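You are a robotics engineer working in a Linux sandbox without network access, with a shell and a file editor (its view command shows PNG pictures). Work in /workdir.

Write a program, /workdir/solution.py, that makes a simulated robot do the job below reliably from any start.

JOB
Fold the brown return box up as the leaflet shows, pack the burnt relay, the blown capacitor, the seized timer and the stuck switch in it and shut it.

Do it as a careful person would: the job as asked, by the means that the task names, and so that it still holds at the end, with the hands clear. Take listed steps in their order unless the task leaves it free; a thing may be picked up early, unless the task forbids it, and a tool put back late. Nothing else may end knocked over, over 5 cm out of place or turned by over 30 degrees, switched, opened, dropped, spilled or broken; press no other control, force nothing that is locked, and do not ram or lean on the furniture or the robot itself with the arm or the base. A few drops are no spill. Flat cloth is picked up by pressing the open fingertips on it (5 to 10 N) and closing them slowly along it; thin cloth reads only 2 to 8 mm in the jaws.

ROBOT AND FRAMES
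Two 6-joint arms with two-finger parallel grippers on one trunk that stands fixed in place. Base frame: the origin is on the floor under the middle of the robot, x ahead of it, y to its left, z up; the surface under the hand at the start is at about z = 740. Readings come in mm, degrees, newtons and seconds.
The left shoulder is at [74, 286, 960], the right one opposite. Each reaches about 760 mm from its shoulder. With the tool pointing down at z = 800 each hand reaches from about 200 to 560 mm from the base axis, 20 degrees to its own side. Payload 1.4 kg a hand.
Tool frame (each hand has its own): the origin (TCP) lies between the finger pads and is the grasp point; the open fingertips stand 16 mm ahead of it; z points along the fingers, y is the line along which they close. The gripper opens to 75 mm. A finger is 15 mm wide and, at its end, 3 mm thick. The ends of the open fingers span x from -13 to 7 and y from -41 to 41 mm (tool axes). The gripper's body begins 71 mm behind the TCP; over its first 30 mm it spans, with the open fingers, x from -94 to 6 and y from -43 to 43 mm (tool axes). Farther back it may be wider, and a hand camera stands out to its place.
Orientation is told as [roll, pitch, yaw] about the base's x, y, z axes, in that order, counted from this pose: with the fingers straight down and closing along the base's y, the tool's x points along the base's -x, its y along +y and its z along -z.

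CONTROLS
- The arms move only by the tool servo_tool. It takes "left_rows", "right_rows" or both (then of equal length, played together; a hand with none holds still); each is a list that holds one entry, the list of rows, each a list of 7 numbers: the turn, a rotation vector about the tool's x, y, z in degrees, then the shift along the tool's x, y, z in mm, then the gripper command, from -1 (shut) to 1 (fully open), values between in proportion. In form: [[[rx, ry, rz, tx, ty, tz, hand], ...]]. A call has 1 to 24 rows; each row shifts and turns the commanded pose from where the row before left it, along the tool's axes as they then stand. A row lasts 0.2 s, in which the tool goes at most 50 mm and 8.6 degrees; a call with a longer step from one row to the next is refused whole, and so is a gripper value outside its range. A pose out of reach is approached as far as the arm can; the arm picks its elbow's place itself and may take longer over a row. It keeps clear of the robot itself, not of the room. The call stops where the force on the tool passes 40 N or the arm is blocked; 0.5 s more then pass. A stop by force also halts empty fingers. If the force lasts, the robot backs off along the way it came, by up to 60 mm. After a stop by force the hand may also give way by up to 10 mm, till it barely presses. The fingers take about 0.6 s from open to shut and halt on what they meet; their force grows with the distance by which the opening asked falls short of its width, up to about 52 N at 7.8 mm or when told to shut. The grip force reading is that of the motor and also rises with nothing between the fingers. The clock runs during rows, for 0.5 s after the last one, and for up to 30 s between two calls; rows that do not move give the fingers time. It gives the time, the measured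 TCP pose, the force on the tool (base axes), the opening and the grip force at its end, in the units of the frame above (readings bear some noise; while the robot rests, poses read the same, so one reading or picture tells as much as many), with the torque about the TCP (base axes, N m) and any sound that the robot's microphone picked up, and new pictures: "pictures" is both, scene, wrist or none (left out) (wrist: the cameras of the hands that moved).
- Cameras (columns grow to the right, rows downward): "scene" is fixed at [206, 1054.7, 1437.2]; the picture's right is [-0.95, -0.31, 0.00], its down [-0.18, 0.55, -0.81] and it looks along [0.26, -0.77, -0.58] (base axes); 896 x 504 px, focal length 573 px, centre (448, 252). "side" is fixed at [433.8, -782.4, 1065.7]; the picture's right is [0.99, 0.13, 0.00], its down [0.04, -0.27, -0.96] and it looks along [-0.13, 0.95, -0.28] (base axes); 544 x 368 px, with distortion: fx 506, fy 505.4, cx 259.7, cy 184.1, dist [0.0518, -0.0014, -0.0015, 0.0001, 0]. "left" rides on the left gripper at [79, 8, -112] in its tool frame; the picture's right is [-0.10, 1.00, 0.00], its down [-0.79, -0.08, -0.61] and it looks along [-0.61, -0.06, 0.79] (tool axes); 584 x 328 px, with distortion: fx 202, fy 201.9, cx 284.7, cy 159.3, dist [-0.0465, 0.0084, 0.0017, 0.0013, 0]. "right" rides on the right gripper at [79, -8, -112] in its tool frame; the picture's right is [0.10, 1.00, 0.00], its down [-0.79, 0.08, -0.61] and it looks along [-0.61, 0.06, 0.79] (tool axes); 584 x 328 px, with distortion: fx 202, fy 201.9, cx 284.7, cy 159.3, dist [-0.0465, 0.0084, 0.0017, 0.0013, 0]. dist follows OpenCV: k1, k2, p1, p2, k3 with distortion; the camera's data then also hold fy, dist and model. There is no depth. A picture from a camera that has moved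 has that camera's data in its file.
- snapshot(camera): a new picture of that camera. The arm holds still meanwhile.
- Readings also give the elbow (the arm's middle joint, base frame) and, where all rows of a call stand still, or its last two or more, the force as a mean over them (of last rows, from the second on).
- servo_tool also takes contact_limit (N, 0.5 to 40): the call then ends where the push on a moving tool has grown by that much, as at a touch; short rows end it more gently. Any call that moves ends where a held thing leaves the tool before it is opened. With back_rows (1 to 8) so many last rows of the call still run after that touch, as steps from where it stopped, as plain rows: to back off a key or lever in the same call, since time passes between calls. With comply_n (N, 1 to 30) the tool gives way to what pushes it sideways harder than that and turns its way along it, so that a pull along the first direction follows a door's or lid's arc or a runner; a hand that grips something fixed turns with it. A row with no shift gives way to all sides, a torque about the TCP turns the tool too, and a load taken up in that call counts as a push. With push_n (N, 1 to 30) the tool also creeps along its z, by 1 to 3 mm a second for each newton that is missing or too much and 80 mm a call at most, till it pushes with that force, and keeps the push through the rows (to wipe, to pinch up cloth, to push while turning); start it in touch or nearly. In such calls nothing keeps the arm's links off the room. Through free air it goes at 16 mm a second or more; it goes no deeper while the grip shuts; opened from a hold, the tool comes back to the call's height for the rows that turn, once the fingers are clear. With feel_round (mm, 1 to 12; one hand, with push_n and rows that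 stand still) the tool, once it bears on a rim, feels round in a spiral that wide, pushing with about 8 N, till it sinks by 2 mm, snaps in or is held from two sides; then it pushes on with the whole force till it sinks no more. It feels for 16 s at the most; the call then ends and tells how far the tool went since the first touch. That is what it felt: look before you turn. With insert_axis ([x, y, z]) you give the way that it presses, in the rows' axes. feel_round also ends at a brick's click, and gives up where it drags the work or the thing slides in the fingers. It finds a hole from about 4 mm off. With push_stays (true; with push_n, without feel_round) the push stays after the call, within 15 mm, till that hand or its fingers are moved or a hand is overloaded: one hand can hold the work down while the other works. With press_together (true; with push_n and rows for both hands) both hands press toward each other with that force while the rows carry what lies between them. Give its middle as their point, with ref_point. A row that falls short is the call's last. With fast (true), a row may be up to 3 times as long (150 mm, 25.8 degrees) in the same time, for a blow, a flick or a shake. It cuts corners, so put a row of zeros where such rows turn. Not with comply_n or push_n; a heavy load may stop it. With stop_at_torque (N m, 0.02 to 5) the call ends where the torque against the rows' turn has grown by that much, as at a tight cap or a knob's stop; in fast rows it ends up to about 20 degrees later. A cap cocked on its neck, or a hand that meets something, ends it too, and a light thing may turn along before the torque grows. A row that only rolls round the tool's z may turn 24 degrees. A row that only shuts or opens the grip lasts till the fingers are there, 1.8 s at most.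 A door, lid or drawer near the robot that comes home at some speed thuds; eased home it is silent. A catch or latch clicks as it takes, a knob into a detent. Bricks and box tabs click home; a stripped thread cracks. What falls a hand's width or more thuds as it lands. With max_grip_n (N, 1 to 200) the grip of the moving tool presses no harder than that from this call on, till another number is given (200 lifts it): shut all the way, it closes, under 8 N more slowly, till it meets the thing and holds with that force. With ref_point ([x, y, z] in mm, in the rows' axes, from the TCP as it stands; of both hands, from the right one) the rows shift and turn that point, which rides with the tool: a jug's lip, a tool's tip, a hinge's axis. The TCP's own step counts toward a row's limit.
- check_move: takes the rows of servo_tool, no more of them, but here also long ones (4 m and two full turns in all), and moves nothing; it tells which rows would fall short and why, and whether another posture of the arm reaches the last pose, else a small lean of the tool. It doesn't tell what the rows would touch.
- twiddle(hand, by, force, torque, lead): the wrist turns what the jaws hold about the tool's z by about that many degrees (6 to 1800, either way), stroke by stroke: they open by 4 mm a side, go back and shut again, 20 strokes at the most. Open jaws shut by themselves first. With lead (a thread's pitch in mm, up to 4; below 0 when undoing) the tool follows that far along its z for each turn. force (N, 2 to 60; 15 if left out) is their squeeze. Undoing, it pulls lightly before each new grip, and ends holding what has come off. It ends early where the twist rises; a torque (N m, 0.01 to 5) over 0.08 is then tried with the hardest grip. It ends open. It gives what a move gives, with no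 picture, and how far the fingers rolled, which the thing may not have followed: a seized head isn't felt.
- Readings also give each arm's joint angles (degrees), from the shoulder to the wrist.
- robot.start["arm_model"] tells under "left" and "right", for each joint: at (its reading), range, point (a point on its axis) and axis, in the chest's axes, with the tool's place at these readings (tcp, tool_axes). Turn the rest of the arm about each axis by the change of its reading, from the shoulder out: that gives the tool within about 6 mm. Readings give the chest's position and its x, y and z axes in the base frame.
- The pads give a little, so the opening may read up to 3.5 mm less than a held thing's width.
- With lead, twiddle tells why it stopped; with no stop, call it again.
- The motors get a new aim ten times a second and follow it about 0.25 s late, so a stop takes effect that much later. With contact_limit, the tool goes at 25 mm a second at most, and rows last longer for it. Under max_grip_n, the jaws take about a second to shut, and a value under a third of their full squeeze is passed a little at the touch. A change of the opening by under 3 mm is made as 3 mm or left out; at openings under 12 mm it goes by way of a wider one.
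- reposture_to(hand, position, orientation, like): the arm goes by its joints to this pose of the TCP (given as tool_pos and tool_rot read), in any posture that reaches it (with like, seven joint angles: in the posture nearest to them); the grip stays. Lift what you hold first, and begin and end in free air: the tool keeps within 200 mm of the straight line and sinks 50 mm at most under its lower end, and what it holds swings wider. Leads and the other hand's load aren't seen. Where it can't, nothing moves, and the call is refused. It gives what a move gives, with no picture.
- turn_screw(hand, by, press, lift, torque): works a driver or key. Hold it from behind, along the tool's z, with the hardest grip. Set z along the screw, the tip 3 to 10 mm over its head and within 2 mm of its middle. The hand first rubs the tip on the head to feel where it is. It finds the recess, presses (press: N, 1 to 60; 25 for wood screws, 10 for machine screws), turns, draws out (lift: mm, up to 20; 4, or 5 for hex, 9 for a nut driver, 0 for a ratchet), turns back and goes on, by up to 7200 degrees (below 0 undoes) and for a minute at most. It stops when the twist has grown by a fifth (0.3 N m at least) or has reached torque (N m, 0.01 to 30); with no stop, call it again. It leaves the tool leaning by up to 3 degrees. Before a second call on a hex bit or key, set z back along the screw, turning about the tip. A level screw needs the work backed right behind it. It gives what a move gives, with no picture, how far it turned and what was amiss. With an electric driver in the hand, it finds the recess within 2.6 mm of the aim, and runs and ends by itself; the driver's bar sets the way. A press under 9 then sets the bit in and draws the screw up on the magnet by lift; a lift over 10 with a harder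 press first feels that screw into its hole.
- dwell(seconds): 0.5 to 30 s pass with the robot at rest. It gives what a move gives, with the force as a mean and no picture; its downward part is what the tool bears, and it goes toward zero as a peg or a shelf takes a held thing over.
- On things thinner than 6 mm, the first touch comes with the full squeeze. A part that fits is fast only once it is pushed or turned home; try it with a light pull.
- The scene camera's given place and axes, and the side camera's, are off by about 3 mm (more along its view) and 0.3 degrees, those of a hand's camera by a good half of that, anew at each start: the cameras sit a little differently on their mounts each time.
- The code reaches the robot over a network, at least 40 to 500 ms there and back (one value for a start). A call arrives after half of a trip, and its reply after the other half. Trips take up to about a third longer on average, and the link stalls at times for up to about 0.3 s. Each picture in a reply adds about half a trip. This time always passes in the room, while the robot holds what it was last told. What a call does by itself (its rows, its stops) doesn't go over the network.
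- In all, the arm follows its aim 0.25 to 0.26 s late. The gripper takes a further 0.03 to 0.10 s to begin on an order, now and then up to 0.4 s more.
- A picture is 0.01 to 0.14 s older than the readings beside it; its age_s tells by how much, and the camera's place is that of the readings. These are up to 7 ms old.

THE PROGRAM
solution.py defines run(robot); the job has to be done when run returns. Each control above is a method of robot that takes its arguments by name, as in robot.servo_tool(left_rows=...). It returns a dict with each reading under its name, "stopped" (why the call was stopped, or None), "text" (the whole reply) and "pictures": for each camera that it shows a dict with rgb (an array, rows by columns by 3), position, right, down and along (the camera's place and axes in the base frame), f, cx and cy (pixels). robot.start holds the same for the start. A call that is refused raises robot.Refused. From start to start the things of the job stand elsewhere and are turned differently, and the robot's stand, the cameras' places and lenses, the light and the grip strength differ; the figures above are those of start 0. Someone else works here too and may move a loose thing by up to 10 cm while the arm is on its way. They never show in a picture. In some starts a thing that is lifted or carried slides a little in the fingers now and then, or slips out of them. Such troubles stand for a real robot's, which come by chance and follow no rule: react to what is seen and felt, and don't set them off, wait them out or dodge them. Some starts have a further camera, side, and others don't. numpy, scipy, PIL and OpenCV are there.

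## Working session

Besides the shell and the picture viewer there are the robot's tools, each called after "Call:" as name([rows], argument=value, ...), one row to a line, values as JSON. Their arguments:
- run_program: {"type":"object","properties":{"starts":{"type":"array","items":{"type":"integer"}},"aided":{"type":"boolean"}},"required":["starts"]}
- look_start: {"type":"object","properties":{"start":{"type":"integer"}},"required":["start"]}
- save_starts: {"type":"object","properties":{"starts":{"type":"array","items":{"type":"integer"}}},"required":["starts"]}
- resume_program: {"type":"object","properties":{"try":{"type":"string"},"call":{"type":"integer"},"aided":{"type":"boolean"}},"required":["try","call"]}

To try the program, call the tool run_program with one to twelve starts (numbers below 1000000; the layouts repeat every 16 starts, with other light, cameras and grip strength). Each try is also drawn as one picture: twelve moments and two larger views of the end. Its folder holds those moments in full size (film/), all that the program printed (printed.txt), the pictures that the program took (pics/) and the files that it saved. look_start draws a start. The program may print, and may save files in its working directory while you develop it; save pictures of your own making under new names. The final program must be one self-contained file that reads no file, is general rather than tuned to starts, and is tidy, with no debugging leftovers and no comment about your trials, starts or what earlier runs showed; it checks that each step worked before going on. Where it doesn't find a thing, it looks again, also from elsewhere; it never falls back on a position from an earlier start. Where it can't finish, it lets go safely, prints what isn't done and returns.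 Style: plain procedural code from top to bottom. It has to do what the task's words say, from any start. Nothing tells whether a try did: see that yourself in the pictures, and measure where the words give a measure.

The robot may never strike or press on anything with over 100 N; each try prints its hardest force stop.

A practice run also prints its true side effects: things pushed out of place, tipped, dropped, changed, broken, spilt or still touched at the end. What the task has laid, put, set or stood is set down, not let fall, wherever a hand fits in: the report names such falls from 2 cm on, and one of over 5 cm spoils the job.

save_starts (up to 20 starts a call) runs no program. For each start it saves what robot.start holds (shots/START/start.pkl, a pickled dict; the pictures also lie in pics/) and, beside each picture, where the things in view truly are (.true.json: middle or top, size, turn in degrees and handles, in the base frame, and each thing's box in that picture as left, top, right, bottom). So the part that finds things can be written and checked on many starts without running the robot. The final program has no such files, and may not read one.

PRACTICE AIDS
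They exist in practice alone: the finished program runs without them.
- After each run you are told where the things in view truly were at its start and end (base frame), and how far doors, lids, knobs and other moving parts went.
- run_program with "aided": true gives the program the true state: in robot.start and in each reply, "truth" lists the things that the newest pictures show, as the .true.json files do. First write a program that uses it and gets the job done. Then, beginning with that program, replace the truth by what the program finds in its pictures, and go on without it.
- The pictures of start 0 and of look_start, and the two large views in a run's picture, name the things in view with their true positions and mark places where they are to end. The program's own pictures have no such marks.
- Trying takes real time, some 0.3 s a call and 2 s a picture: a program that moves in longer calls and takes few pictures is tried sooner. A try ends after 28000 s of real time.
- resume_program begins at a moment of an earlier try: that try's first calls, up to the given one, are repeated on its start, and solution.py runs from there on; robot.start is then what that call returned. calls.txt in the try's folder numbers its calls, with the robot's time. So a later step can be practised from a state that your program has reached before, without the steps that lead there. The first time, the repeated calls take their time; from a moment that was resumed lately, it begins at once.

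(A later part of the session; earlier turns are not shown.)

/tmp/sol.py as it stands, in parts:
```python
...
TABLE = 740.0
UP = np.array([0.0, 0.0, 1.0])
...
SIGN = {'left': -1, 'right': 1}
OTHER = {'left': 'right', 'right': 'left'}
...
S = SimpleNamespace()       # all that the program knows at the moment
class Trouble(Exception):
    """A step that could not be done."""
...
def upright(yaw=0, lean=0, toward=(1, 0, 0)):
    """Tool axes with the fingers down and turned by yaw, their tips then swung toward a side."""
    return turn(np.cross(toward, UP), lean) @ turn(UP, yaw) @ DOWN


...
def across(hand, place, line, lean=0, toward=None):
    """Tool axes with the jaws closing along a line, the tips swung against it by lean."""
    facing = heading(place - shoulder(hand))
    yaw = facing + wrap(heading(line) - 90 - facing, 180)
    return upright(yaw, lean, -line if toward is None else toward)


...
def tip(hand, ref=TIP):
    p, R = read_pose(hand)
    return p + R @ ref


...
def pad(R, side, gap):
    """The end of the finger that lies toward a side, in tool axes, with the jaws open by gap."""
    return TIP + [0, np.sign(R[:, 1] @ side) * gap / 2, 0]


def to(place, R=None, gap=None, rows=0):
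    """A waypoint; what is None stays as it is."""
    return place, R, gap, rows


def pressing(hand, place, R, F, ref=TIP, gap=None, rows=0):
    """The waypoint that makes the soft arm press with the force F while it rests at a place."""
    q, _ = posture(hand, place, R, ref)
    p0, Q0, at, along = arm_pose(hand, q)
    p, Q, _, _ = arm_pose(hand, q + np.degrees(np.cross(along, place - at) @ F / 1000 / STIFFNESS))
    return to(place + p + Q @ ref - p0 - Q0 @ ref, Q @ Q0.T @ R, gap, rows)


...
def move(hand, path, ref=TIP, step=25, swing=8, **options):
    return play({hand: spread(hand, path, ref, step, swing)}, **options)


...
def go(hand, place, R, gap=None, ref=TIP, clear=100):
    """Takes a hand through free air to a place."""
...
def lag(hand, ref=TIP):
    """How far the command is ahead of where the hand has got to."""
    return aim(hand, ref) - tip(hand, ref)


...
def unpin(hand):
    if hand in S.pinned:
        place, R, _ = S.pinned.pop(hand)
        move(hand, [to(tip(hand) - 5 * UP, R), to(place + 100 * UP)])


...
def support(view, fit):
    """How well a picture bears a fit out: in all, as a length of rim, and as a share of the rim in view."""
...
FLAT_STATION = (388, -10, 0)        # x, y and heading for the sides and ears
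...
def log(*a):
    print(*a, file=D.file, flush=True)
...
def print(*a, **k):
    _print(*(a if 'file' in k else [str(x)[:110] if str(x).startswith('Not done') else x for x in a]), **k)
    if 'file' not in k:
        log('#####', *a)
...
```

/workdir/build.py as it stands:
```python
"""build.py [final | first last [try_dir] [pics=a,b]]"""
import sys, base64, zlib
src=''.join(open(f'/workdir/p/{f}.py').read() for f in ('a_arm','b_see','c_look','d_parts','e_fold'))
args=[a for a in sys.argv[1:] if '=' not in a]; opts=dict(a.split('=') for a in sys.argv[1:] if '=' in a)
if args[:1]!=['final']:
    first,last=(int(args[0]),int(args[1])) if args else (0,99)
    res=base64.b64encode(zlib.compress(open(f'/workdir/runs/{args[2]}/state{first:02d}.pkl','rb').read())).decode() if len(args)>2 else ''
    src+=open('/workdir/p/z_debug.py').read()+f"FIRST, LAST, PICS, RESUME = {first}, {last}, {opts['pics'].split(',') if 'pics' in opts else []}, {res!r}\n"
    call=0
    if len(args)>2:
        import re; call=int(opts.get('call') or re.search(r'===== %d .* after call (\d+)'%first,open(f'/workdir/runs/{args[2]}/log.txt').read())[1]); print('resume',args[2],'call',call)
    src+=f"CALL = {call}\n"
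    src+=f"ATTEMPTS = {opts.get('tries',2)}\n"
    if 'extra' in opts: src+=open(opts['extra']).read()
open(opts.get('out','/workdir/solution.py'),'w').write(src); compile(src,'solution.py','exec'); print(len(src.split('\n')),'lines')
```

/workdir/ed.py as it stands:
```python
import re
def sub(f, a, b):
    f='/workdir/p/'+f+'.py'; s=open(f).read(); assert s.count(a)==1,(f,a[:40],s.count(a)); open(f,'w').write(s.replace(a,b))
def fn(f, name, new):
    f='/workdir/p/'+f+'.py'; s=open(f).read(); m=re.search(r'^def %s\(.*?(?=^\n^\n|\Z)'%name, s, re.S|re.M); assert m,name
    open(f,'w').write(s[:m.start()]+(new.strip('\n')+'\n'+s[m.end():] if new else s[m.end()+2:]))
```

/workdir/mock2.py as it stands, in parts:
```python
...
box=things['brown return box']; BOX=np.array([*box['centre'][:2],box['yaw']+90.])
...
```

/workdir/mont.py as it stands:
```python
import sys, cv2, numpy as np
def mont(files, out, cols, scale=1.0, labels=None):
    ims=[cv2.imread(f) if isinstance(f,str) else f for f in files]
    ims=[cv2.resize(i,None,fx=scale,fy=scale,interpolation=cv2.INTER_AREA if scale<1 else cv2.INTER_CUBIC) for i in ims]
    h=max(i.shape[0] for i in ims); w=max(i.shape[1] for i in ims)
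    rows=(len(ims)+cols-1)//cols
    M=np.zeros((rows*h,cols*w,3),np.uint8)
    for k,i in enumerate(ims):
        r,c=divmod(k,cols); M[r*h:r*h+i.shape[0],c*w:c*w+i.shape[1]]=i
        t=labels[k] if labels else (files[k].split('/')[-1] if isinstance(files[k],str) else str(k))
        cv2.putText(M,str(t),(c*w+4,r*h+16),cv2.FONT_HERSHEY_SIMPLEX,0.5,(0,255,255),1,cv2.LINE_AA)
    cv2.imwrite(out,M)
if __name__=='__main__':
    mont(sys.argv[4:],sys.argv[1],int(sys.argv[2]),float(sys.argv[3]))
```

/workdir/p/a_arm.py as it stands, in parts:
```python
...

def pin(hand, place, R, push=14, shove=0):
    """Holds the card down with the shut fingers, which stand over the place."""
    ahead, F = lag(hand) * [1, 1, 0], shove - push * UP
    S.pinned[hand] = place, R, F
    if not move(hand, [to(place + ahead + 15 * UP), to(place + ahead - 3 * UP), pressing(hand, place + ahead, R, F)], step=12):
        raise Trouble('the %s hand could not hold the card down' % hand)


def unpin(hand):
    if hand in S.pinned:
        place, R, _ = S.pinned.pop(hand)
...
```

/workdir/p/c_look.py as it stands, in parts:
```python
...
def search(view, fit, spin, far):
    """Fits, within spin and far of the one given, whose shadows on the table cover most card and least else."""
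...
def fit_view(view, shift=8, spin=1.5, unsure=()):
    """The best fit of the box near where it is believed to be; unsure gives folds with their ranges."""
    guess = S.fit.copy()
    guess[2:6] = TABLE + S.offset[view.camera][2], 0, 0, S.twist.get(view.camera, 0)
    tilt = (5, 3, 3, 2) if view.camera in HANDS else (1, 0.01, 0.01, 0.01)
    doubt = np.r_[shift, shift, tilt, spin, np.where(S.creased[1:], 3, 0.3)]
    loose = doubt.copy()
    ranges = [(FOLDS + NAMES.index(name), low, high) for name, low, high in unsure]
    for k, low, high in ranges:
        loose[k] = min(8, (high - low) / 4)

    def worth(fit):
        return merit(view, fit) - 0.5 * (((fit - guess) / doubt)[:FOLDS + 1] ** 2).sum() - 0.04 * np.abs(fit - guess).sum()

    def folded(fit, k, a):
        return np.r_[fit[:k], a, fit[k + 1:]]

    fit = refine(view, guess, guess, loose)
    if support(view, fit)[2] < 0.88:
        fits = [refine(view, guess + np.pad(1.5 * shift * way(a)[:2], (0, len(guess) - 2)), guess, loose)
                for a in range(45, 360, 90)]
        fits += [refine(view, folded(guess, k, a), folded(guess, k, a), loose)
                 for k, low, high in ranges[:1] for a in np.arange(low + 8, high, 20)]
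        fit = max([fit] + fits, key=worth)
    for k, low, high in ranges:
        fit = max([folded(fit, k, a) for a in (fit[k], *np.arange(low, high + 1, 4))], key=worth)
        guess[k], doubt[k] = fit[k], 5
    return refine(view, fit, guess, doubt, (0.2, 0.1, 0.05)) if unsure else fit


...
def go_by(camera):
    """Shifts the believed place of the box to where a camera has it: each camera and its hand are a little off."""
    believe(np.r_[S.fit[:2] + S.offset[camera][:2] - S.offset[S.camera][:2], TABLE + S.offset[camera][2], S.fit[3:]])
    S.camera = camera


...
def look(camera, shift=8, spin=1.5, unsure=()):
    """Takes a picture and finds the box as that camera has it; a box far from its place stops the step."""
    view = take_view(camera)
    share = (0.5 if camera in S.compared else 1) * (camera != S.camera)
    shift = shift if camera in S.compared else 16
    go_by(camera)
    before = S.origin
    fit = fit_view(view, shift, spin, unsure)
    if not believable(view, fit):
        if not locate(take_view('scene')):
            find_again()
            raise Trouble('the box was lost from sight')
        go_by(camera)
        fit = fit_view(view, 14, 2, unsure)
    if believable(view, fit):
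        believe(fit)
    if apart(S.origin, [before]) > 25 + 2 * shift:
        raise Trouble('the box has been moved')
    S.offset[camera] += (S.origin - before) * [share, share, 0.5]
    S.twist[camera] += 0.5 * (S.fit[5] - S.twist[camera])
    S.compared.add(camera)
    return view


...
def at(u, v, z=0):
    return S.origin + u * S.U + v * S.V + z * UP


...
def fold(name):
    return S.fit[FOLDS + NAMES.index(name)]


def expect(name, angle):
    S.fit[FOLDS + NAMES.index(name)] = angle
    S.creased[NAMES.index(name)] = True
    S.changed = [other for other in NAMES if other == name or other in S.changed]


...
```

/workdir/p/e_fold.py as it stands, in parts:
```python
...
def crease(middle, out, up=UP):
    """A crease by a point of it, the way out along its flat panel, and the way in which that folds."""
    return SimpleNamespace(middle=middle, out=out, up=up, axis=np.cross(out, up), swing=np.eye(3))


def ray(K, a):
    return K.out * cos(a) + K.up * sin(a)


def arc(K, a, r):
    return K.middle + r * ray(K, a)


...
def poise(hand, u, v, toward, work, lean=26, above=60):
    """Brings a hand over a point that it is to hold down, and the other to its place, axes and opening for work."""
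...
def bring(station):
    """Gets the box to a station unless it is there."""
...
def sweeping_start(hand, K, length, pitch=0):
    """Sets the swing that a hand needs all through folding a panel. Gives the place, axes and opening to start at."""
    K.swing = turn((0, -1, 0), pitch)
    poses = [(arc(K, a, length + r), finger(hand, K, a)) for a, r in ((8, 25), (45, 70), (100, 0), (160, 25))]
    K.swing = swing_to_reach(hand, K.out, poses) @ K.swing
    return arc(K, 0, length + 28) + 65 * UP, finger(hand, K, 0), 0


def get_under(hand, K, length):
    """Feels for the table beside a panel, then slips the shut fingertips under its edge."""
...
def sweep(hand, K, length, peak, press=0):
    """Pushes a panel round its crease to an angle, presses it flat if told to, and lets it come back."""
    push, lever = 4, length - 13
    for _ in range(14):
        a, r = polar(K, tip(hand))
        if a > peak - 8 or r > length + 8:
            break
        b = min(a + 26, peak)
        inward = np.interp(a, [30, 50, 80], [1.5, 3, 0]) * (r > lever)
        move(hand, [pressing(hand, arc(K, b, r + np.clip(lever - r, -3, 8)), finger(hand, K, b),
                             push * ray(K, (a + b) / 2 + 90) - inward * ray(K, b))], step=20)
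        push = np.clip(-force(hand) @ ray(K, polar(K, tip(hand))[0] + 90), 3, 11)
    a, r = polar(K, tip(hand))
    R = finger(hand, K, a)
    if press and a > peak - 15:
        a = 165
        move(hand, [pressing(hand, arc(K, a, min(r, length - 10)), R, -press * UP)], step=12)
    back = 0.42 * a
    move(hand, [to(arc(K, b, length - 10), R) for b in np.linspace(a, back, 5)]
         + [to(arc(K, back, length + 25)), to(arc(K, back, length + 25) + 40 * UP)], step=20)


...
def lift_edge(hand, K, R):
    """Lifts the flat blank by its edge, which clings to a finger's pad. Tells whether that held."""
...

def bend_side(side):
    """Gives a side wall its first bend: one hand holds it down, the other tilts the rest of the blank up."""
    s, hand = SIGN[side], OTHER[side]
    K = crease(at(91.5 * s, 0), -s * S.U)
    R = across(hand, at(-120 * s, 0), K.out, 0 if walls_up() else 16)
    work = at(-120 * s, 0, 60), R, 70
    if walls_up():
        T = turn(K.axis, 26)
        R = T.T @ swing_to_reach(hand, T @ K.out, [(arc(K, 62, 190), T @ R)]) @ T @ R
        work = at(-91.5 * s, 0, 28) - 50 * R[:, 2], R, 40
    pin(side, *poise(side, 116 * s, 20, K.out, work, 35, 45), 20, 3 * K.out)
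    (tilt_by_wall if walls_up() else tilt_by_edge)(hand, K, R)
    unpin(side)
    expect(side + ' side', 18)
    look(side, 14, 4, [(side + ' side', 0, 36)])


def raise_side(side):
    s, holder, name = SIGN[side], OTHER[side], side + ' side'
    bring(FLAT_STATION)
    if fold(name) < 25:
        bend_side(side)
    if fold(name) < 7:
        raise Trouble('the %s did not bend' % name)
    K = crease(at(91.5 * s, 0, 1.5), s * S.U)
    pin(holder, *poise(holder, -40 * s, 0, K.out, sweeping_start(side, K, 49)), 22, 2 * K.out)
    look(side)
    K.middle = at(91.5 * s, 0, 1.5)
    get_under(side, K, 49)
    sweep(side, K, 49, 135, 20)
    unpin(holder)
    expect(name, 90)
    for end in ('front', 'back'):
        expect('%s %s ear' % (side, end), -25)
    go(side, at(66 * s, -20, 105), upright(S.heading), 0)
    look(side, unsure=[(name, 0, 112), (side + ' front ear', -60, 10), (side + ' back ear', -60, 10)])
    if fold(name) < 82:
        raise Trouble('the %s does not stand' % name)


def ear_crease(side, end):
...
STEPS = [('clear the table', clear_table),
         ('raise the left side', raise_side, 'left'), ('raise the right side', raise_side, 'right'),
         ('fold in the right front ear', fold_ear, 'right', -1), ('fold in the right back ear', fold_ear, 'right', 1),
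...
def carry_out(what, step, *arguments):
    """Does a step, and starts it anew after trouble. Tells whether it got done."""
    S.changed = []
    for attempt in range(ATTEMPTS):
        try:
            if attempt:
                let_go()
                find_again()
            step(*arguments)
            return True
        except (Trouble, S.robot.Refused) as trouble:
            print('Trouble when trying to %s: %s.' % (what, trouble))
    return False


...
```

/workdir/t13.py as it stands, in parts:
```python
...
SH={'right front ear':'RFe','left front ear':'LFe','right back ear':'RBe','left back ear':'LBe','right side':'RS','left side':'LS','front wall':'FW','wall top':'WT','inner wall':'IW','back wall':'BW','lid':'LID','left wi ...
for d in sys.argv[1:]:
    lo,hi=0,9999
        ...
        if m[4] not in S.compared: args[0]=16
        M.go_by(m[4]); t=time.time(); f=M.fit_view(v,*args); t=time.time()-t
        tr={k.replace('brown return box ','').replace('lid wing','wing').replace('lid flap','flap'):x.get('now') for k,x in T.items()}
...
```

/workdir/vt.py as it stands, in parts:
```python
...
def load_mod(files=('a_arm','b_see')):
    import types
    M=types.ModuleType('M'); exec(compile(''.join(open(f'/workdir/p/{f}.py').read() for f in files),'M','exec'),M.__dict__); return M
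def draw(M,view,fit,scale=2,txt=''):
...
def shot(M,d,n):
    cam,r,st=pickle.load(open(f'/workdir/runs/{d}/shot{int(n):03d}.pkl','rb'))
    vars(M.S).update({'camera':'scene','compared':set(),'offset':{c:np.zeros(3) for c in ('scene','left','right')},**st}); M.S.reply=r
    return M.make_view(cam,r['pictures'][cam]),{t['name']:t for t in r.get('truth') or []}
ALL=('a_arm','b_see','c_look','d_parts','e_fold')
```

```bash
cd /workdir; ./lg 053_start104 0 300 170
```

```text
===== 1 raise the left side after call 75
76 go_both r18 L(-116,22,49) e(-0,2,1) F(-0,0,1) o0 R(119,3,63) e(-1,3,3) F(0,0,-0) o70 
77 look left TRUE  box(384,-7,742,2 t0)
  FIT  box(387,-9,743,2) err(-1,5,4) off(11,17,2) good 0.98 of 69 
78 pin r11 L(-119,18,0) e(29,23,52) F(-4,1,21) o0 
79 look right TRUE  box(384,-7,742,2 t0)
  FIT  box(384,-4,744,2) err(1,-2,3) off(3,21,4) good 0.91 of 67 
80 lift_edge r5 R(124,-12,6) e(-2,1,4) F(-0,1,1) o70 
81 lift_edge r6 R(103,-8,7) e(23,-4,-0) F(6,-3,3) o71 
82 lift_edge r8 R(45,2,96) e(0,0,3) F(-1,1,-0) o70 
83 lift_edge r3 R(109,-7,116) e(1,0,-0) F(-2,4,0) o70 
84 tilt_by_edge r3 R(125,-6,61) e(-0,1,4) F(-0,-0,1) o70 
85 lift_edge r5 R(124,-9,5) e(-1,3,6) F(-1,1,7) o70 
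86 lift_edge r6 R(103,-7,7) e(23,-3,1) F(5,1,3) o71 
87 lift_edge r8 R(80,-9,92) e(36,-11,-1) F(8,-5,1) o71 
88 lift_edge r6 R(-27,-6,155) e(4,-2,1) F(2,-1,-0) o70 
89 lift_edge r7 R(110,-4,118) e(1,3,3) F(2,-3,-1) o70 
90 tilt_by_edge r3 R(125,-5,58) e(1,2,3) F(-0,0,2) o70 
91 lift_edge r5 R(124,-10,5) e(-0,3,8) F(1,-0,8) o70 
92 lift_edge r5 R(101,-7,7) e(21,-3,1) F(6,-1,4) o71 
93 lift_edge r8 R(77,-9,93) e(34,-11,1) F(6,-3,1) o71 
94 lift_edge r6 R(10,-8,167) e(41,-4,15) F(9,-3,3) o71 
95 lift_edge r10 R(129,-8,109) e(-2,-0,0) F(-1,1,0) o70 
96 unpin r8 L(-111,23,100) e(1,-1,-2) F(-0,-1,-1) o0 
97 look left TRUE LS=17 BW=2 box(386,-10,741,4 t0)
  FIT LS=15 box(390,-10,744,4) err(-1,4,3) off(10,16,3) good 0.93 of 79 [14, 4, [('left side', 0, 36)]]
98 go_both r5 L(-168,2,68) e(1,2,1) F(-0,1,1) o0 R(39,1,66) e(-1,1,3) F(0,-0,-0) o49 
99 look right TRUE LS=17 BW=2 box(386,-10,741,4 t0)
  FIT LS=15 box(385,-4,745,4) err(2,-2,3) off(4,22,5) good 0.91 of 49 
100 pin r13 R(49,-0,-4) e(-31,30,53) F(2,1,20) o1 
101 look left TRUE LS=17 BW=2 box(386,-8,741,3 t0)
  FIT LS=14 box(388,-10,742,4) err(-2,4,4) off(9,16,2) good 0.91 of 54 
102 get_under r6 L(-166,0,2) e(3,3,11) F(-3,-2,7) o0 
103 get_under r6 L(-133,1,6) e(-6,2,-2) F(-3,-0,1) o0 
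104 sweep r2 L(-120,2,25) e(-8,-0,-12) F(-2,1,-4) o0 
105 sweep r2 L(-107,0,33) e(-18,-2,-13) F(-4,-1,-2) o0 
106 sweep r1 L(-94,-0,36) e(-23,-4,-15) F(-4,2,-2) o0 
107 sweep r1 L(-83,-1,34) e(-20,-3,-9) F(-6,-4,1) o0 
108 sweep r1 L(-70,-1,27) e(-18,-2,-6) F(-6,-2,1) o0 
109 sweep r9 L(-69,-0,17) e(45,31,65) F(-3,-1,24) o0 
110 sweep r13 L(-119,1,108) e(-1,0,-3) F(0,-0,-2) o0 
111 unpin r8 R(37,-2,103) e(2,1,-4) F(0,-2,-1) o0 
112 go r5 L(-67,-19,107) e(-1,1,2) F(-3,-4,-0) o0 
113 look left TRUE LS=80 LFe=-14 LBe=-14 BW=2 box(386,-7,741,3 t0)
  FIT LS=80 LFe=-16 LBe=-18 box(388,-7,742,5) err(-0,2,4) off(9,16,2) good 0.90 of 61 [8, 1.5, [('left side', 0, 112), ('left front ear', -60, 10), ('left back ear', -60,
##### Trouble when trying to raise the left side: the left side does not stand.
114 go r18 L(-440,-137,187) e(-1,2,-0) F(0,2,1) o0 
115 go r20 R(398,-203,187) e(0,2,-1) F(0,2,0) o0 
116 find_again scene TRUE LFe=-14 LS=80 box(386,-7,741,3 t0)
  LOCATE scene False LS=80 LFe=-16 LBe=-18 box(380,-23,740,5) err(-0,2,4) off(0,0,0)
117 go r10 R(120,-90,209) e(-0,-0,-1) F(1,-3,-0) o75 
118 find_again right TRUE LFe=-14 LS=80 BW=2 LBe=-14 box(386,-7,741,3 t0)
  LOCATE right True LS=81 LFe=-14 LBe=-17 box(379,1,747,4) err(1,-0,2) off(4,22,5)
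119 go_both r15 L(-172,3,67) e(-3,3,1) F(-0,0,0) o0 R(41,1,64) e(1,1,1) F(1,-2,0) o33 
120 look right TRUE LS=80 LFe=-14 BW=2 LBe=-14 box(386,-7,741,3 t0)
  FIT LS=82 LFe=-14 LBe=-16 box(384,-1,746,4) err(1,-2,2) off(4,22,5) good 0.87 of 53 
121 pin r13 R(42,-3,-4) e(-37,28,53) F(0,0,19) o0 
122 look left TRUE LS=80 BW=2 LFe=-14 LBe=-14 box(386,-7,741,3 t0)
  FIT LS=83 LFe=-14 LBe=-16 box(387,-7,743,4) err(-2,5,3) off(8,16,3) good 0.91 of 55 
123 get_under r7 L(-163,-3,2) e(2,2,10) F(-3,-2,6) o0 
124 get_under r6 L(-129,1,8) e(-2,1,1) F(0,-1,1) o0 
125 sweep r2 L(-110,2,35) e(-3,-0,-3) F(-0,1,-1) o0 
126 sweep r3 L(-90,0,36) e(-7,-1,-4) F(-1,-2,0) o0 
127 sweep r1 L(-74,1,37) e(-9,-1,-1) F(-3,-2,1) o0 
128 sweep r1 L(-64,1,30) e(-5,0,3) F(-4,-3,3) o0 
129 sweep r8 L(-65,-1,15) e(44,31,62) F(-4,-3,24) o0 
130 sweep r13 L(-118,-2,106) e(-0,-2,-5) F(-1,1,-1) o0 
131 unpin r8 R(33,-5,103) e(-0,-2,-3) F(-0,1,-0) o0 
132 go r5 L(-65,-20,105) e(1,0,0) F(-0,2,1) o0 
133 look left TRUE LS=86 LFe=-28 LBe=-28 BW=2 box(386,-6,741,3 t0)
  FIT LS=102 LFe=-21 LBe=-30 box(392,4,749,3) err(-1,3,3) off(8,16,6) good 0.91 of 68 [8, 1.5, [('left side', 0, 112), ('left front ear', -60, 10), ('left back ear', -60,
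===== 2 raise the right side after call 133
134 go_both r8 L(-90,-28,72) e(1,1,3) F(0,1,1) o40 R(116,22,51) e(-0,2,3) F(0,1,0) o0 
135 look right TRUE LS=86 LFe=-28 LBe=-28 BW=2 box(386,-6,741,3 t0)
  FIT LS=95 LFe=-21 LBe=-29 box(387,-5,750,3) err(0,-3,3) off(4,15,7) good 0.96 of 76 
136 pin r11 R(120,15,-9) e(-23,19,44) F(2,1,16) o0 
137 go r1 L(-92,-30,68) e(-1,-1,-0) F(0,2,-1) o40 
138 look left TRUE LS=86 LFe=-28 BW=2 LBe=-28 box(386,-7,742,3 t0)
  FIT LS=89 LFe=-23 LBe=-30 box(389,-5,740,3) err(-3,1,3) off(7,15,3) good 0.89 of 62 
139 take_wall r5 L(-92,-0,30) e(-1,-2,1) F(-0,-1,1) o40 
140 grip r1 L(-90,3,30) e(1,2,2) F(-0,0,-1) o2 
141 tilt_by_wall r21 L(-13,2,170) e(59,2,85) F(-8,-3,-1) o2  
  !! ['left hand out of reach, approached as far as the arm can: row 12 (row 12: the arm would meet the other arm; short by 10.0 mm and 2.0 degrees)']
142 release r4 L(1,1,165) e(14,-0,-55) F(0,-0,0) o30  
  !! ['left hand out of reach, approached as far as the arm can: row 2 (row 2: the arm would meet the other arm; short by 16.0 mm and 0.0 degrees)']
143 unpin r7 R(116,18,112) e(1,-0,-1) F(0,0,-1) o0 
144 look right TRUE RS=10 LS=81 BW=2 LFe=-28 LBe=-28 box(388,-4,741,2 t0)
  FIT LS=86 LFe=-23 LBe=-28 RS=14 box(383,-4,747,2) err(1,-3,3) off(2,16,7) good 0.95 of 81 [14, 4, [('right side', 0, 36)]]
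145 go_both r11 L(-32,-2,64) e(8,-2,1) F(-0,-1,-1) o5 R(171,4,70) e(3,4,3) F(0,0,-0) o0 
146 look left TRUE LS=81 RS=10 LFe=-28 LBe=-28 BW=2 box(388,-4,741,2 t0)
  FIT LS=89 LFe=-23 LBe=-27 RS=15 box(394,3,748,2) err(0,4,4) off(10,19,6) good 0.92 of 55 
147 pin r13 L(-43,-2,-6) e(49,27,51) F(-1,-2,19) o0 
148 look right TRUE LS=81 RS=10 LBe=-28 BW=2 LFe=-28 box(388,-4,741,2 t0)
  FIT LS=89 LFe=-23 LBe=-28 RS=13 box(383,-10,743,1) err(1,-3,2) off(1,11,5) good 0.92 of 60 
149 get_under r6 R(166,-2,-3) e(1,2,6) F(1,2,2) o0 
150 get_under r5 R(133,2,1) e(6,3,-1) F(4,2,-0) o0 
151 sweep r2 R(125,2,21) e(13,1,-12) F(5,2,-1) o0 
152 sweep r2 R(120,2,28) e(25,2,-12) F(6,-0,-2) o0 
153 sweep r1 R(103,2,39) e(25,1,-8) F(6,2,1) o0 
154 sweep r1 R(80,1,41) e(17,0,-5) F(3,-1,-1) o0 
155 sweep r1 R(63,1,36) e(8,2,6) F(4,-3,3) o0 
156 sweep r1 R(56,1,32) e(6,3,5) F(3,0,3) o0 
157 sweep r8 R(63,-2,12) e(-37,27,61) F(2,-0,22) o1 
158 sweep r12 R(117,0,103) e(-1,-0,-3) F(0,-0,-1) o0 
159 unpin r8 L(-48,9,101) e(4,-1,-7) F(-1,1,-1) o0 
160 go r5 R(67,-18,107) e(1,2,2) F(3,-2,-1) o0 
161 look right TRUE LS=81 RS=77 RFe=-6 LBe=-28 LFe=-28 RBe=-6 box(388,-5,741,2 t0)
  FIT LS=83 LFe=-24 LBe=-28 RS=75 RFe=-6 RBe=-25 box(385,3,746,2) err(0,-0,3) off(1,11,6) good 0.84 of 52 [8, 1.5, [('right side', 0, 112), ('right front ear', -60, 10), 
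##### Trouble when trying to raise the right side: the right side does not stand.
162 go r19 L(-418,-153,178) e(4,4,-6) F(-0,2,0) o0 
163 go r17 R(418,-182,184) e(1,1,1) F(1,2,0) o0 
164 find_again scene TRUE RFe=-6 LFe=-28 RS=77 LS=81 LBe=-28 box(388,-5,741,2 t0)
  LOCATE scene True LS=83 LFe=-25 LBe=-28 RS=73 RFe=-7 RBe=-25 box(383,-24,740,-0) err(-0,-0,0) off(0,0,0)
165 go_both r21 L(-36,1,65) e(4,1,2) F(-1,-1,1) o0 R(171,2,70) e(2,2,3) F(0,-0,1) o0 
166 look left TRUE LS=81 RS=77 LFe=-28 LBe=-28 RFe=-6 RBe=-6 box(388,-5,741,2 t0)
  FIT LS=81 LFe=-25 LBe=-28 RS=75 RFe=-6 RBe=-24 box(393,-5,741,1) err(-2,4,5) off(10,19,3) good 0.85 of 51 
167 pin r14 L(-37,-2,2) e(52,29,60) F(-2,2,23) o0 
168 look right TRUE LS=81 LBe=-28 RS=77 LFe=-28 RFe=-6 RBe=-6 box(388,-5,741,2 t0)
  FIT LS=83 LFe=-25 LBe=-28 RS=75 RFe=-6 RBe=-24 box(385,-6,744,1) err(0,-3,3) off(2,14,5) good 0.94 of 66 
169 get_under r6 R(166,-3,-4) e(1,2,5) F(3,0,4) o0 
170 get_under r5 R(129,-0,-1) e(3,1,-2) F(0,2,0) o0 
171 sweep r2 R(112,1,28) e(2,1,-2) F(1,2,-1) o0 
172 sweep r3 R(90,-0,31) e(5,-0,-3) F(2,-0,1) o0 
173 sweep r2 R(75,-0,30) e(11,-1,-2) F(2,-1,0) o0 
174 sweep r1 R(66,-1,24) e(7,-1,3) F(4,-1,3) o0 
175 sweep r8 R(64,-3,11) e(-38,27,62) F(2,0,23) o1 
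176 sweep r13 R(119,-1,100) e(1,-1,-5) F(-1,0,-0) o0 
177 unpin r9 L(-37,5,94) e(5,-3,-6) F(0,0,-1) o0 
178 go r5 R(68,-19,106) e(2,1,1) F(2,-2,-1) o0 
179 look right TRUE LS=81 RS=82 RFe=-10 LBe=-28 LFe=-28 RBe=-10 box(388,-6,741,2 t0)
  FIT LS=81 LFe=-25 LBe=-28 RS=81 RFe=-12 RBe=-25 box(386,2,745,1) err(1,1,4) off(2,14,5) good 0.91 of 43 [8, 1.5, [('right side', 0, 112), ('right front ear', -60, 10), 
##### Trouble when trying to raise the right side: the right side does not stand.
180 go r21 L(-419,-155,179) e(4,6,-6) F(1,-0,-2) o0 
181 go r17 R(419,-180,186) e(1,1,1) F(0,2,1) o0 
##### Not done: raise the right side, fold in the right front ear, fold in the right back ear, fold in the left front ear, fold in the left back ear, fold the front wall,
##### 1:75/103s 2:133/76s FAILED  real 587
```

```bash
cd /workdir; cat > fv.py <<'EOF'
"""fv.py TRY n n...: refits looks and draws them"""
import sys,re
from vt import *
M=load_mod(ALL); S=M.S
ims=[]
for n in sys.argv[2:]:
    d=sys.argv[1]
    if ':' in n: d,n=n.split(':')
    L=open(f'runs/{d}/log.txt').read().split('\n'); i=[k for k,l in enumerate(L) if l.startswith(n+' ')][0]
    a=re.search(r'(\[\d+, [\d.]+, \[.*\]\])',L[i+1]); args=eval(a[1]) if a else [8,1.5,[]]
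    v,T=shot(M,d,n); M.go_by(v.camera); f=M.fit_view(v,*args); print(n,f,np.array(M.support(v,f)))
    ims.append(draw(M,v,f,1.5,f'{d} {n} {v.camera}'))
ims=[cv2.resize(i,(876,492)) for i in ims]
while len(ims)%2: ims.append(ims[0]*0)
cv2.imwrite('v/a.png',np.vstack([np.hstack(ims[i:i+2]) for i in range(0,len(ims),2)]))
EOF
python3 fv.py 053_start104 113 133 161 179
```

```text
113 [388.3  -6.8 742.3  -0.4   1.7   3.8   4.5   0.   -0.   -0.    0.1   0.1  -0.   79.5 -15.9 -17.6  -0.1   0.3   0.1   0.1   0.1] [44.1 61.8  0.9]
133 [391.7   3.8 749.2  -1.3   3.3   3.1   3.5   0.1   0.   -0.    0.1   0.1  -0.  102.2 -20.7 -29.8  -0.1   0.3   0.1   0.    0.1] [41.4 68.9  0.9]
161 [385.4   3.4 746.4   0.3  -0.1   3.3   1.8   0.1   0.   -0.    0.5   0.3  -0.   83.  -23.9 -27.7  -0.   75.   -6.2 -25.    0.1] [44.5 52.8  0.8]
179 [385.5   1.8 744.7   0.5   0.7   3.8   1.3   0.1   0.   -0.    0.5   0.3  -0.   81.2 -25.1 -27.7  -0.   80.6 -11.6 -25.    0.1] [40.7 43.9  0.9]
```

View /workdir/v/a.png

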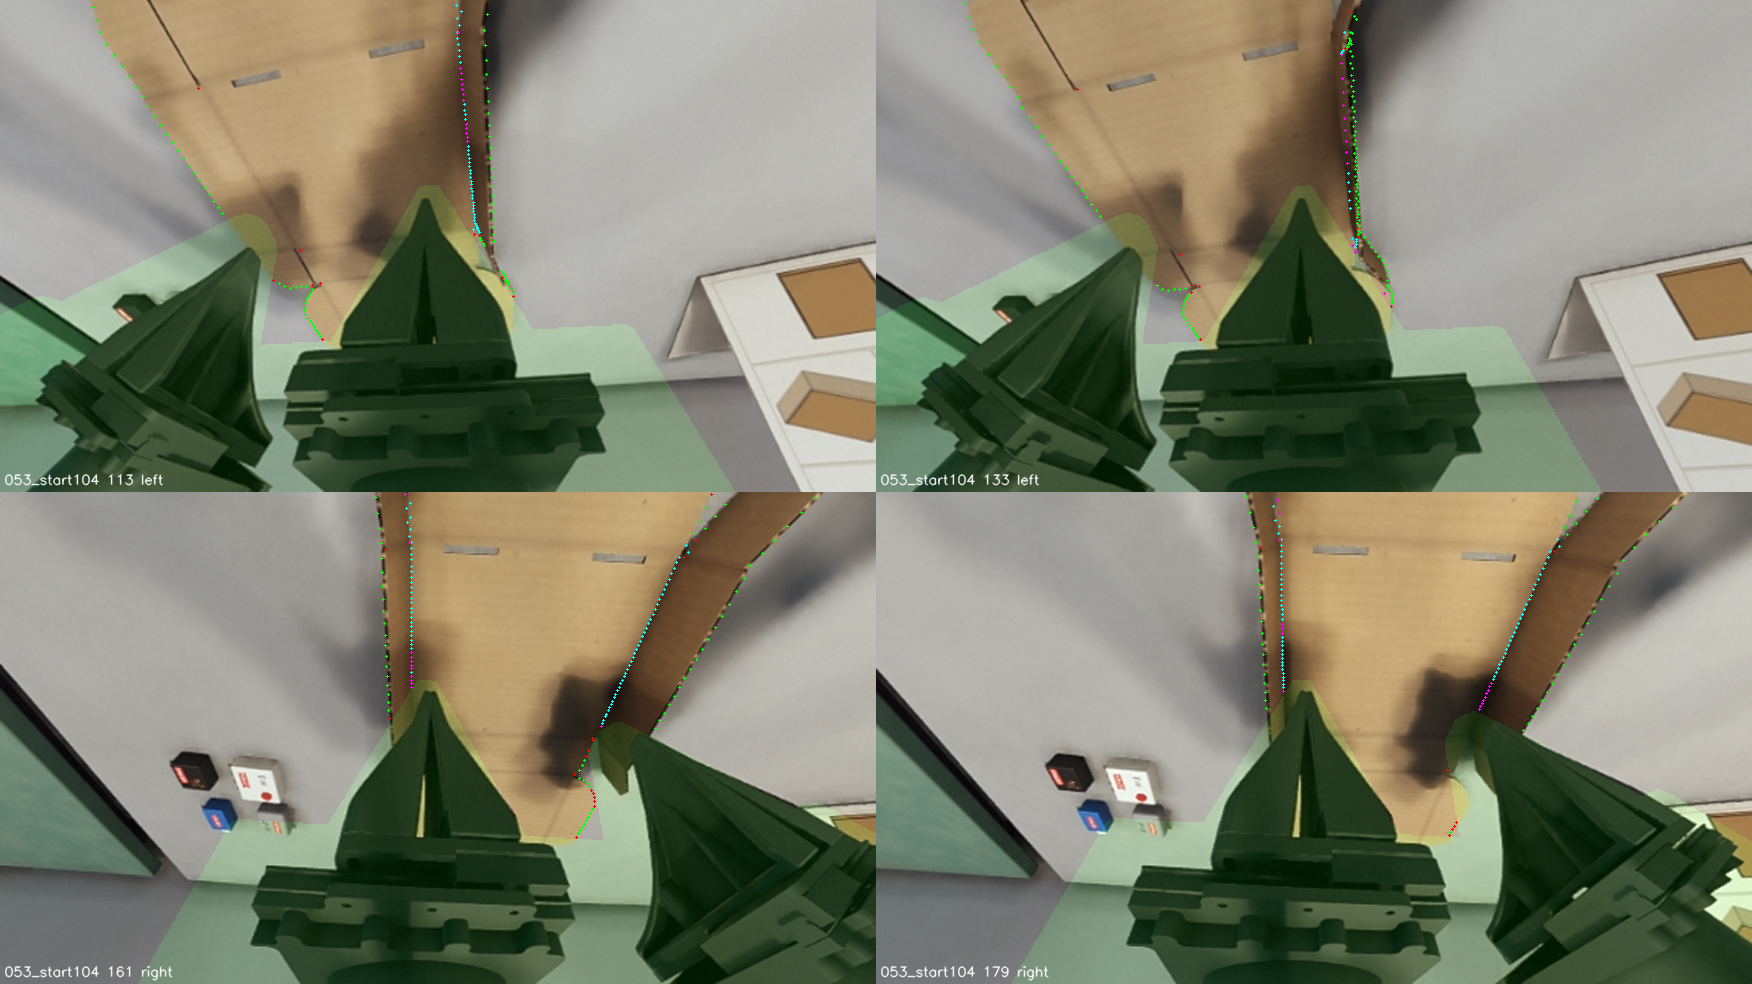

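```bash
cd /workdir; python3 - <<'EOF'
from ed import *
fn('a_arm','pin','''
def pin(hand, place, R, push=14, shove=0):
    """Holds the card down with the shut fingers, which stand over the place. That also tells the table's height."""
    ahead, F = lag(hand) * [1, 1, 0], shove - push * UP
    S.pinned[hand] = place, R, F
    if not move(hand, [to(place + ahead + 15 * UP), to(place + ahead - 3 * UP), pressing(hand, place + ahead, R, F)], step=12):
        raise Trouble('the %s hand could not hold the card down' % hand)
    if tip(hand)[2] < TABLE + 16:
        S.offset[hand][2] = tip(hand)[2] - TABLE - 2.5
''')
sub('c_look',"tilt = (5, 3, 3, 2) if","tilt = (2, 3, 3, 2) if")
sub('c_look',"[share, share, 0.5]","[share, share, 0]")
fn('e_fold','tilt_by_edge','')
fn('e_fold','tilt_by_wall','')
fn('e_fold','bend_side','''
def bend_side(side):
    """Gives a side wall its first bend: one hand holds it down, the other tilts the rest of the blank up."""
    s, hand, name = SIGN[side], OTHER[side], side + ' side'
    bring(FLAT_STATION)
    inward = -s * S.U
    R = across(hand, at(-120 * s, 0), inward, 16)
    pin(side, *poise(side, 116 * s, 20, inward, (at(-120 * s, 0, 60), R, 70), 35, 45), 20, 3 * inward)
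    look(hand)
    K = crease(at(91.5 * s, 0), -s * S.U)
    for _ in range(6):
        if lift_edge(hand, K, R):
            break
        move(hand, [to(arc(K, 0, 250) + 50 * UP, R)], pad(R, K.out, 70))
    unpin(side)
    expect(name, 16)
    look(side, 14, 4, [(name, 0, 36)])
    if fold(name) < 9:
        raise Trouble('the %s did not bend' % name)
''')
fn('e_fold','raise_side','''
def raise_side(side):
    """Folds a side wall far over, so that it springs back to upright."""
    s, holder, name = SIGN[side], OTHER[side], side + ' side'
    bring(FLAT_STATION)
    for press in (18, 23, 27):
        K = crease(at(91.5 * s, 0, 1.5), s * S.U)
        pin(holder, *poise(holder, -40 * s, 0, K.out, sweeping_start(side, K, 49)), 22, 4 * K.out)
        look(side)
        K.middle = at(91.5 * s, 0, 1.5)
        get_under(side, K, 49)
        sweep(side, K, 49, 130, press)
        unpin(holder)
        expect(name, 86)
        for end in ('front', 'back'):
            expect('%s %s ear' % (side, end), -25)
        go(holder, at(25 * s, -20, 105), upright(S.heading))
        look(holder, unsure=[(name, 0, 112), (side + ' front ear', -60, 10), (side + ' back ear', -60, 10)])
        if fold(name) > 83:
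            return
    if fold(name) < 78:
        raise Trouble('the %s does not stand' % name)
''')
sub('e_fold','''        a = 165
        move(hand, [pressing(hand, arc(K, a, min(r, length - 10)), R, -press * UP)], step=12)
''','''        a = 165
        move(hand, [pressing(hand, arc(K, b, lever), R, share * press * ray(K, b + 85))
                    for b, share in ((135, 0.4), (152, 0.65), (a, 1))], step=14)
''')
sub('e_fold',"push, lever = 4, length - 13","push, lever = 4, length - 12")
sub('e_fold','''         ('raise the left side', raise_side, 'left'),''','''         ('bend the left side', bend_side, 'left'), ('bend the right side', bend_side, 'right'),
         ('raise the left side', raise_side, 'left'),''')
sub('z_debug',"        S.changed = []\n","        S.changed = []\n")
EOF
sed -i 's/M.go_by(m\[4\]); t=/S.offset["left"][2],S.offset["right"][2]=Z.get(d[-3:],(S.offset["left"][2],S.offset["right"][2])); M.go_by(m[4]); t=/; s/^for d in sys.argv\[1:\]:/Z={}\nif "old" in sys.argv: Z={"104":(0.5,-1.5),"111":(-5.5,-1.5)}; sys.argv.remove("old")\nfor d in sys.argv[1:]:/' t13.py; python3 t13.py old 053_start104 050_start111:79:200
```

```text
start104 77 l d [ 3. -2. -1.] yaw -0.2  good 0.98 0.0s
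start104 79 r d [ 2.  2. -1.] yaw 0.7  good 0.89 0.0s
start104 97 l d [6. 0. 1.] yaw -0.1 LS=16/17 good 0.93 0.1s
start104 99 r d [-3.  0. -2.] yaw -0.2  good 0.95 0.0s
start104 101 l d [ 1. -3. -1.] yaw 1.6  good 0.92 0.0s
start104 113 l d [ 3.  1. -0.] yaw 1.5 LS=80/80 LFe=-16/-14 LBe=-17/-14 good 0.90 0.6s
start104 120 r d [-5.  0.  0.] yaw 0.9  good 0.86 0.1s
start104 122 l d [ 3. -1. -0.] yaw 0.9  good 0.93 0.0s
start104 133 l d [ 6. 15.  2.] yaw 0.5 LS=106/86 LFe=-25/-28 LBe=-26/-28 good 0.91 0.3s
start104 135 r d [ 1.  1. -1.] yaw 0.3 LS=92/86 LFe=-21/-28 good 0.95 0.0s
start104 138 l d [ 3.  2. -2.] yaw 0.4 LFe=-23/-28 good 0.89 0.0s
start104 144 r d [-2. -2. -1.] yaw 0.2 LFe=-23/-28 RS=17/10 good 0.90 0.1s
start104 146 l d [7. 8. 2.] yaw -0.0 LS=90/81 LFe=-23/-28 RS=16/10 good 0.94 0.0s
start104 148 r d [-4. -3. -3.] yaw -0.6 LS=88/81 LFe=-23/-28 good 0.93 0.0s
start104 161 r d [-2.  4. -1.] yaw -0.2 RS=76/77 RFe=-6/-6 RBe=-25/-6 good 0.85 0.6s
start104 166 l d [ 7.  1. -1.] yaw -1.2 RBe=-24/-6 good 0.85 0.2s
start104 168 r d [-1.  2. -2.] yaw -1.0 RBe=-24/-6 good 0.94 0.0s
start104 179 r d [-2.  3. -2.] yaw -0.6 RS=82/82 RFe=-12/-10 RBe=-25/-10 good 0.88 0.2s
start111 80 l d [ 0. -3. -7.] yaw 0.2  good 0.98 0.0s
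start111 82 r d [ 1.  4. -3.] yaw 0.3  good 0.84 0.2s
start111 89 l d [-4. -1. -7.] yaw 0.5 LS=13/8 good 0.95 0.1s
start111 94 l d [-2. -5. -7.] yaw 0.6  good 0.94 0.0s
start111 96 r d [ 6.  8. -6.] yaw 1.0  good 0.76 0.1s
start111 104 l d [-2. -3. -6.] yaw 0.0 LS=13/16 good 0.95 0.1s
start111 106 r d [ 5.  4. -2.] yaw -0.1  good 0.90 0.0s
start111 108 l d [-0. -2. -6.] yaw 0.1  good 0.90 0.0s
start111 123 l d [-3. -2. -6.] yaw -0.0 LS=43/46 LFe=-28/0 LBe=-35/0 good 0.85 0.5s
```

```bash
cd /workdir; cat > lg <<'EOF'
#!/usr/bin/env python3
"""lg TRY FROM TO [all|brief]: compact log"""
import sys,re,glob
d=sorted(glob.glob(f'/workdir/runs/{sys.argv[1]}*'))[0]; lo,hi=(int(sys.argv[2]),int(sys.argv[3])) if len(sys.argv)>3 else (0,9999); mode=sys.argv[-1]
L=open(d+'/log.txt').read().split('\n'); n=0; last={}; true={}
def angles(l): return {k:int(v) for k,v in re.findall(r'\b([A-Z]{2,3}e?)=(-?\d+)',l)}
for i,l in enumerate(L):
    m=re.match(r'(\d+) ',l)
    if m: n=int(m[1])
    flagged=i+1<len(L) and '!!' in L[i+1]
    show=lo<=n<=hi
    if ' TRUE' in l and m:
        true=angles(l); ch={k:v for k,v in true.items() if abs(v-last.get(k,0))>2}; last.update(ch); box=re.search(r'box\S+ t\S+',l); box=box[0] if box else ''
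        head=f"{n} {l.split(' TRUE')[0].split()[-1][0]}: "+' '.join(f'{k}={v}' for k,v in ch.items())+' '+box.replace(' t0','')
        continue
    if not show: continue
    if 'FIT' in l or 'LOCATE' in l:
        f=angles(l); uns=re.findall(r"\('([a-z ]+)'",l)
        bad={k:v for k,v in f.items() if (k in true and abs(v-true[k])>4) or (uns and k in ch)}
        b=re.search(r'box\S+',l)[0]; g=re.search(r'good (\S+)',l)
        if mode!='brief' or uns or not g or float(g[1])<0.8: print(head,'|',' '.join(l.split()[:3]) if 'LOCATE' in l else 'failed' if 'failed' in l else '',' '.join(f'{k}={v}' for k,v in bad.items()),b,g[1] if g else '')
        continue
    if m and ' r' in l:
        name=l.split()[2].split('>')[-1]
        if not flagged and mode!='all' and (mode=='brief' or name in ('go','unpin','go_both','release')): continue
        l=f"{n} {name} "+' '.join(l.split()[4:])
        l=l.replace('-0,','0,').replace('-0)','0)').replace(' o0','')
    elif l.strip().startswith(('PARTS','SPOTS','PUSH')) and mode=='brief': continue
    print(re.sub(r'\(the readings are from.*|; the commanded.*| cpu [\d.]+|approached as far as the arm can','',l.strip())[:200])
EOF
chmod +x lg; ./lg 053 133 161 | head -30; python3 build.py 0 99 out=/tmp/sol.py; python3 mock2.py 8 2>&1 | tail -3;  python3 build.py 1 99 050_start104 call=75
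```

```text
133 l: LS=86 LFe=-28 LBe=-28 box(386,-6,741,3) |  LS=102 LFe=-21 LBe=-30 box(392,4,749,3) 0.91
===== 2 raise the right side after call 133
135 r:  box(386,-6,741,3) |  LS=95 LFe=-21 box(387,-5,750,3) 0.96
136 pin R(120,15,-9) e(-23,19,44) F(2,1,16)
138 l:  box(386,-7,742,3) |  LFe=-23 box(389,-5,740,3) 0.89
139 take_wall L(-92,0,30) e(-1,-2,1) F(0,-1,1) o40
140 grip L(-90,3,30) e(1,2,2) F(0,0,-1) o2
141 tilt_by_wall L(-13,2,170) e(59,2,85) F(-8,-3,-1) o2
!! ['left hand out of reach, : row 12 (row 12: the arm would meet the other arm; short by 10.0 mm and 2.0 degrees)']
142 release L(1,1,165) e(14,0,-55) F(0,0,0) o30
!! ['left hand out of reach, : row 2 (row 2: the arm would meet the other arm; short by 16.0 mm and 0.0 degrees)']
144 r: RS=10 LS=81 box(388,-4,741,2) |  LS=86 LFe=-23 RS=14 box(383,-4,747,2) 0.95
146 l:  box(388,-4,741,2) |  LS=89 LFe=-23 RS=15 box(394,3,748,2) 0.92
147 pin L(-43,-2,-6) e(49,27,51) F(-1,-2,19)
148 r:  box(388,-4,741,2) |  LS=89 LFe=-23 box(383,-10,743,1) 0.92
149 get_under R(166,-2,-3) e(1,2,6) F(1,2,2)
150 get_under R(133,2,1) e(6,3,-1) F(4,2,0)
151 sweep R(125,2,21) e(13,1,-12) F(5,2,-1)
152 sweep R(120,2,28) e(25,2,-12) F(6,0,-2)
153 sweep R(103,2,39) e(25,1,-8) F(6,2,1)
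154 sweep R(80,1,41) e(17,0,-5) F(3,-1,-1)
155 sweep R(63,1,36) e(8,2,6) F(4,-3,3)
156 sweep R(56,1,32) e(6,3,5) F(3,0,3)
157 sweep R(63,-2,12) e(-37,27,61) F(2,0,22) o1
158 sweep R(117,0,103) e(-1,0,-3) F(0,0,-1)
161 r: RS=77 RFe=-6 RBe=-6 box(388,-5,741,2) |  RS=75 RFe=-6 RBe=-25 box(385,3,746,2) 0.84
##### Trouble when trying to raise the right side: the right side does not stand.
1843 lines
The box is folded, packed and shut.
0:0/95s 1:49/21s 2:60/18s 3:71/23s 4:87/23s 5:103/28s 6:118/27s 7:133/28s 8:148/28s 9:163/78s 10:207/19s 11:217/38s 12:240/22s 13:256/39s 14:278/20s 15:288/78s 16:339/36s  real 5
time 631.6000000000007 calls 359 pics 80 pushes 1
resume 050_start104 call 75
1843 lines
```

Call:
resume_program(try="050_start104", call=75, aided=true)

```text
start 104: the program ran to its end; ended at 524 s after 217 calls; force stops 0; side effects: none; picture: runs/054_start104/film.png
truly, at the start (base frame, mm): brown return box middle [312.0, 97.0, 741.0], turned -94.0 degrees; burnt relay middle [457.0, -112.0, 750.0], turned 40.0 degrees; brown return box inside top [314.0, 97.0, 743.0], turned -94.0 degrees; blown capacitor middle [372.0, -146.0, 750.0], turned 150.0 degrees; seized timer middle [378.0, -219.0, 751.0], turned -89.0 degrees; stuck switch middle [259.0, -134.0, 750.0], turned 139.0 degrees; brown return box back wall middle [418.0, 89.0, 741.0], turned to -0.0 degrees (shut 90.0, open 0.0); brown return box right side middle [303.0, -18.0, 741.0], turned to 0.0 degrees (shut 90.0, open 0.0); brown return box front wall middle [206.0, 106.0, 741.0], turned to -0.0 degrees (shut 90.0, open 0.0); brown return box left side middle [321.0, 213.0, 741.0], turned to 0.0 degrees (shut 90.0, open 0.0); brown return box wall top middle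 [178.0, 108.0, 741.0], turned to -0.0 degrees (shut 90.0, open 0.0); brown return box right back ear middle [409.0, -26.0, 741.0], turned to 0.0 degrees (shut 90.0, open 0.0); brown return box left back ear middle [426.0, 205.0, 741.0], turned to 0.0 degrees (shut 90.0, open 0.0); brown return box right front ear middle [196.0, -10.0, 741.0], turned to -0.0 degrees (shut 90.0, open 0.0); brown return box left front ear middle [214.0, 221.0, 741.0], turned to -0.0 degrees (shut 90.0, open 0.0); brown return box inner wall middle [151.0, 110.0, 741.0], turned to -0.0 degrees (shut 90.0, open 0.0)
truly, at the end (base frame, mm): brown return box middle [412.0, -32.0, 741.0], turned -95.0 degrees; burnt relay middle [542.0, -331.0, 750.0], turned -3.0 degrees; brown return box inside top [413.0, -32.0, 743.0], turned -95.0 degrees; blown capacitor middle [622.0, -260.0, 750.0], turned 176.0 degrees; seized timer middle [550.0, -261.0, 751.0], turned -4.0 degrees; stuck switch middle [625.0, -331.0, 750.0], turned -3.0 degrees; brown return box right front ear middle [327.0, -89.0, 768.0], turned to 87.6 degrees (shut 90.0, open 0.0); brown return box right side middle [404.0, -125.0, 766.0], turned to 86.7 degrees (shut 90.0, open 0.0); brown return box left front ear middle [313.0, 57.0, 766.0], turned to 20.4 degrees (shut 90.0, open 0.0); leaflet middle [610.0, 567.0, 873.0], turned -78.0 degrees; brown return box inner wall middle [251.0, -19.0, 743.0], turned to 1.4 degrees (shut 90.0, open 0.0); brown return box wall top middle [278.0, -21.0, 742.0], turned to 1.2 degrees (shut 90.0, open 0.0); brown return box right back ear middle [494.0, -107.0, 767.0], turned to 67.8 degrees (shut 90.0, open 0.0); brown return box front wall middle [306.0, -23.0, 742.0], turned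 to 0.0 degrees (shut 90.0, open 0.0)
truly, parts that move: brown return box back wall turns from 90 (shut) to 0 (open) degrees: -0 at the start, -0 to 22.1 on the way, 2.7 at the end; brown return box right side turns from 90 (shut) to 0 (open) degrees: 0 at the start, 0 to 155.8 on the way, 86.7 at the end; brown return box front wall turns from 90 (shut) to 0 (open) degrees: -0 at the start, -4.4 to 2.3 on the way, 0 at the end; brown return box left side turns from 90 (shut) to 0 (open) degrees: 0 at the start, 0 to 161.6 on the way, 90.4 at the end; brown return box wall top turns from 90 (shut) to 0 (open) degrees: -0 at the start, -0.1 to 2.2 on the way, 1.2 at the end; brown return box right back ear turns from 90 (shut) to 0 (open) degrees: 0 at the start, -57.5 to 172 on the way, 67.8 at the end; brown return box left back ear turns from 90 (shut) to 0 (open) degrees: 0 at the start, -78.9 to 0.5 on the way, -40.1 at the end; brown return box right front ear turns from 90 (shut) to 0 (open) degrees: -0 at the start, -57.5 to 172 on the way, 87.6 at the end
Trouble when trying to fold in the right front ear: the right front ear does not stay in.
Trouble when trying to fold in the left front ear: the left front ear does not stay in.
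Trouble when trying to fold in the left front ear: the left front ear does not stay in.
Not done: fold in the left front ear, fold in the left back ear, fold the front wall, bend the back wall, fold
1:75/39s 2:97/59s 3:134/68s 4:181/44s 5:211/60s 6:239/31s 7:254/71s FAILED  real 1632
```

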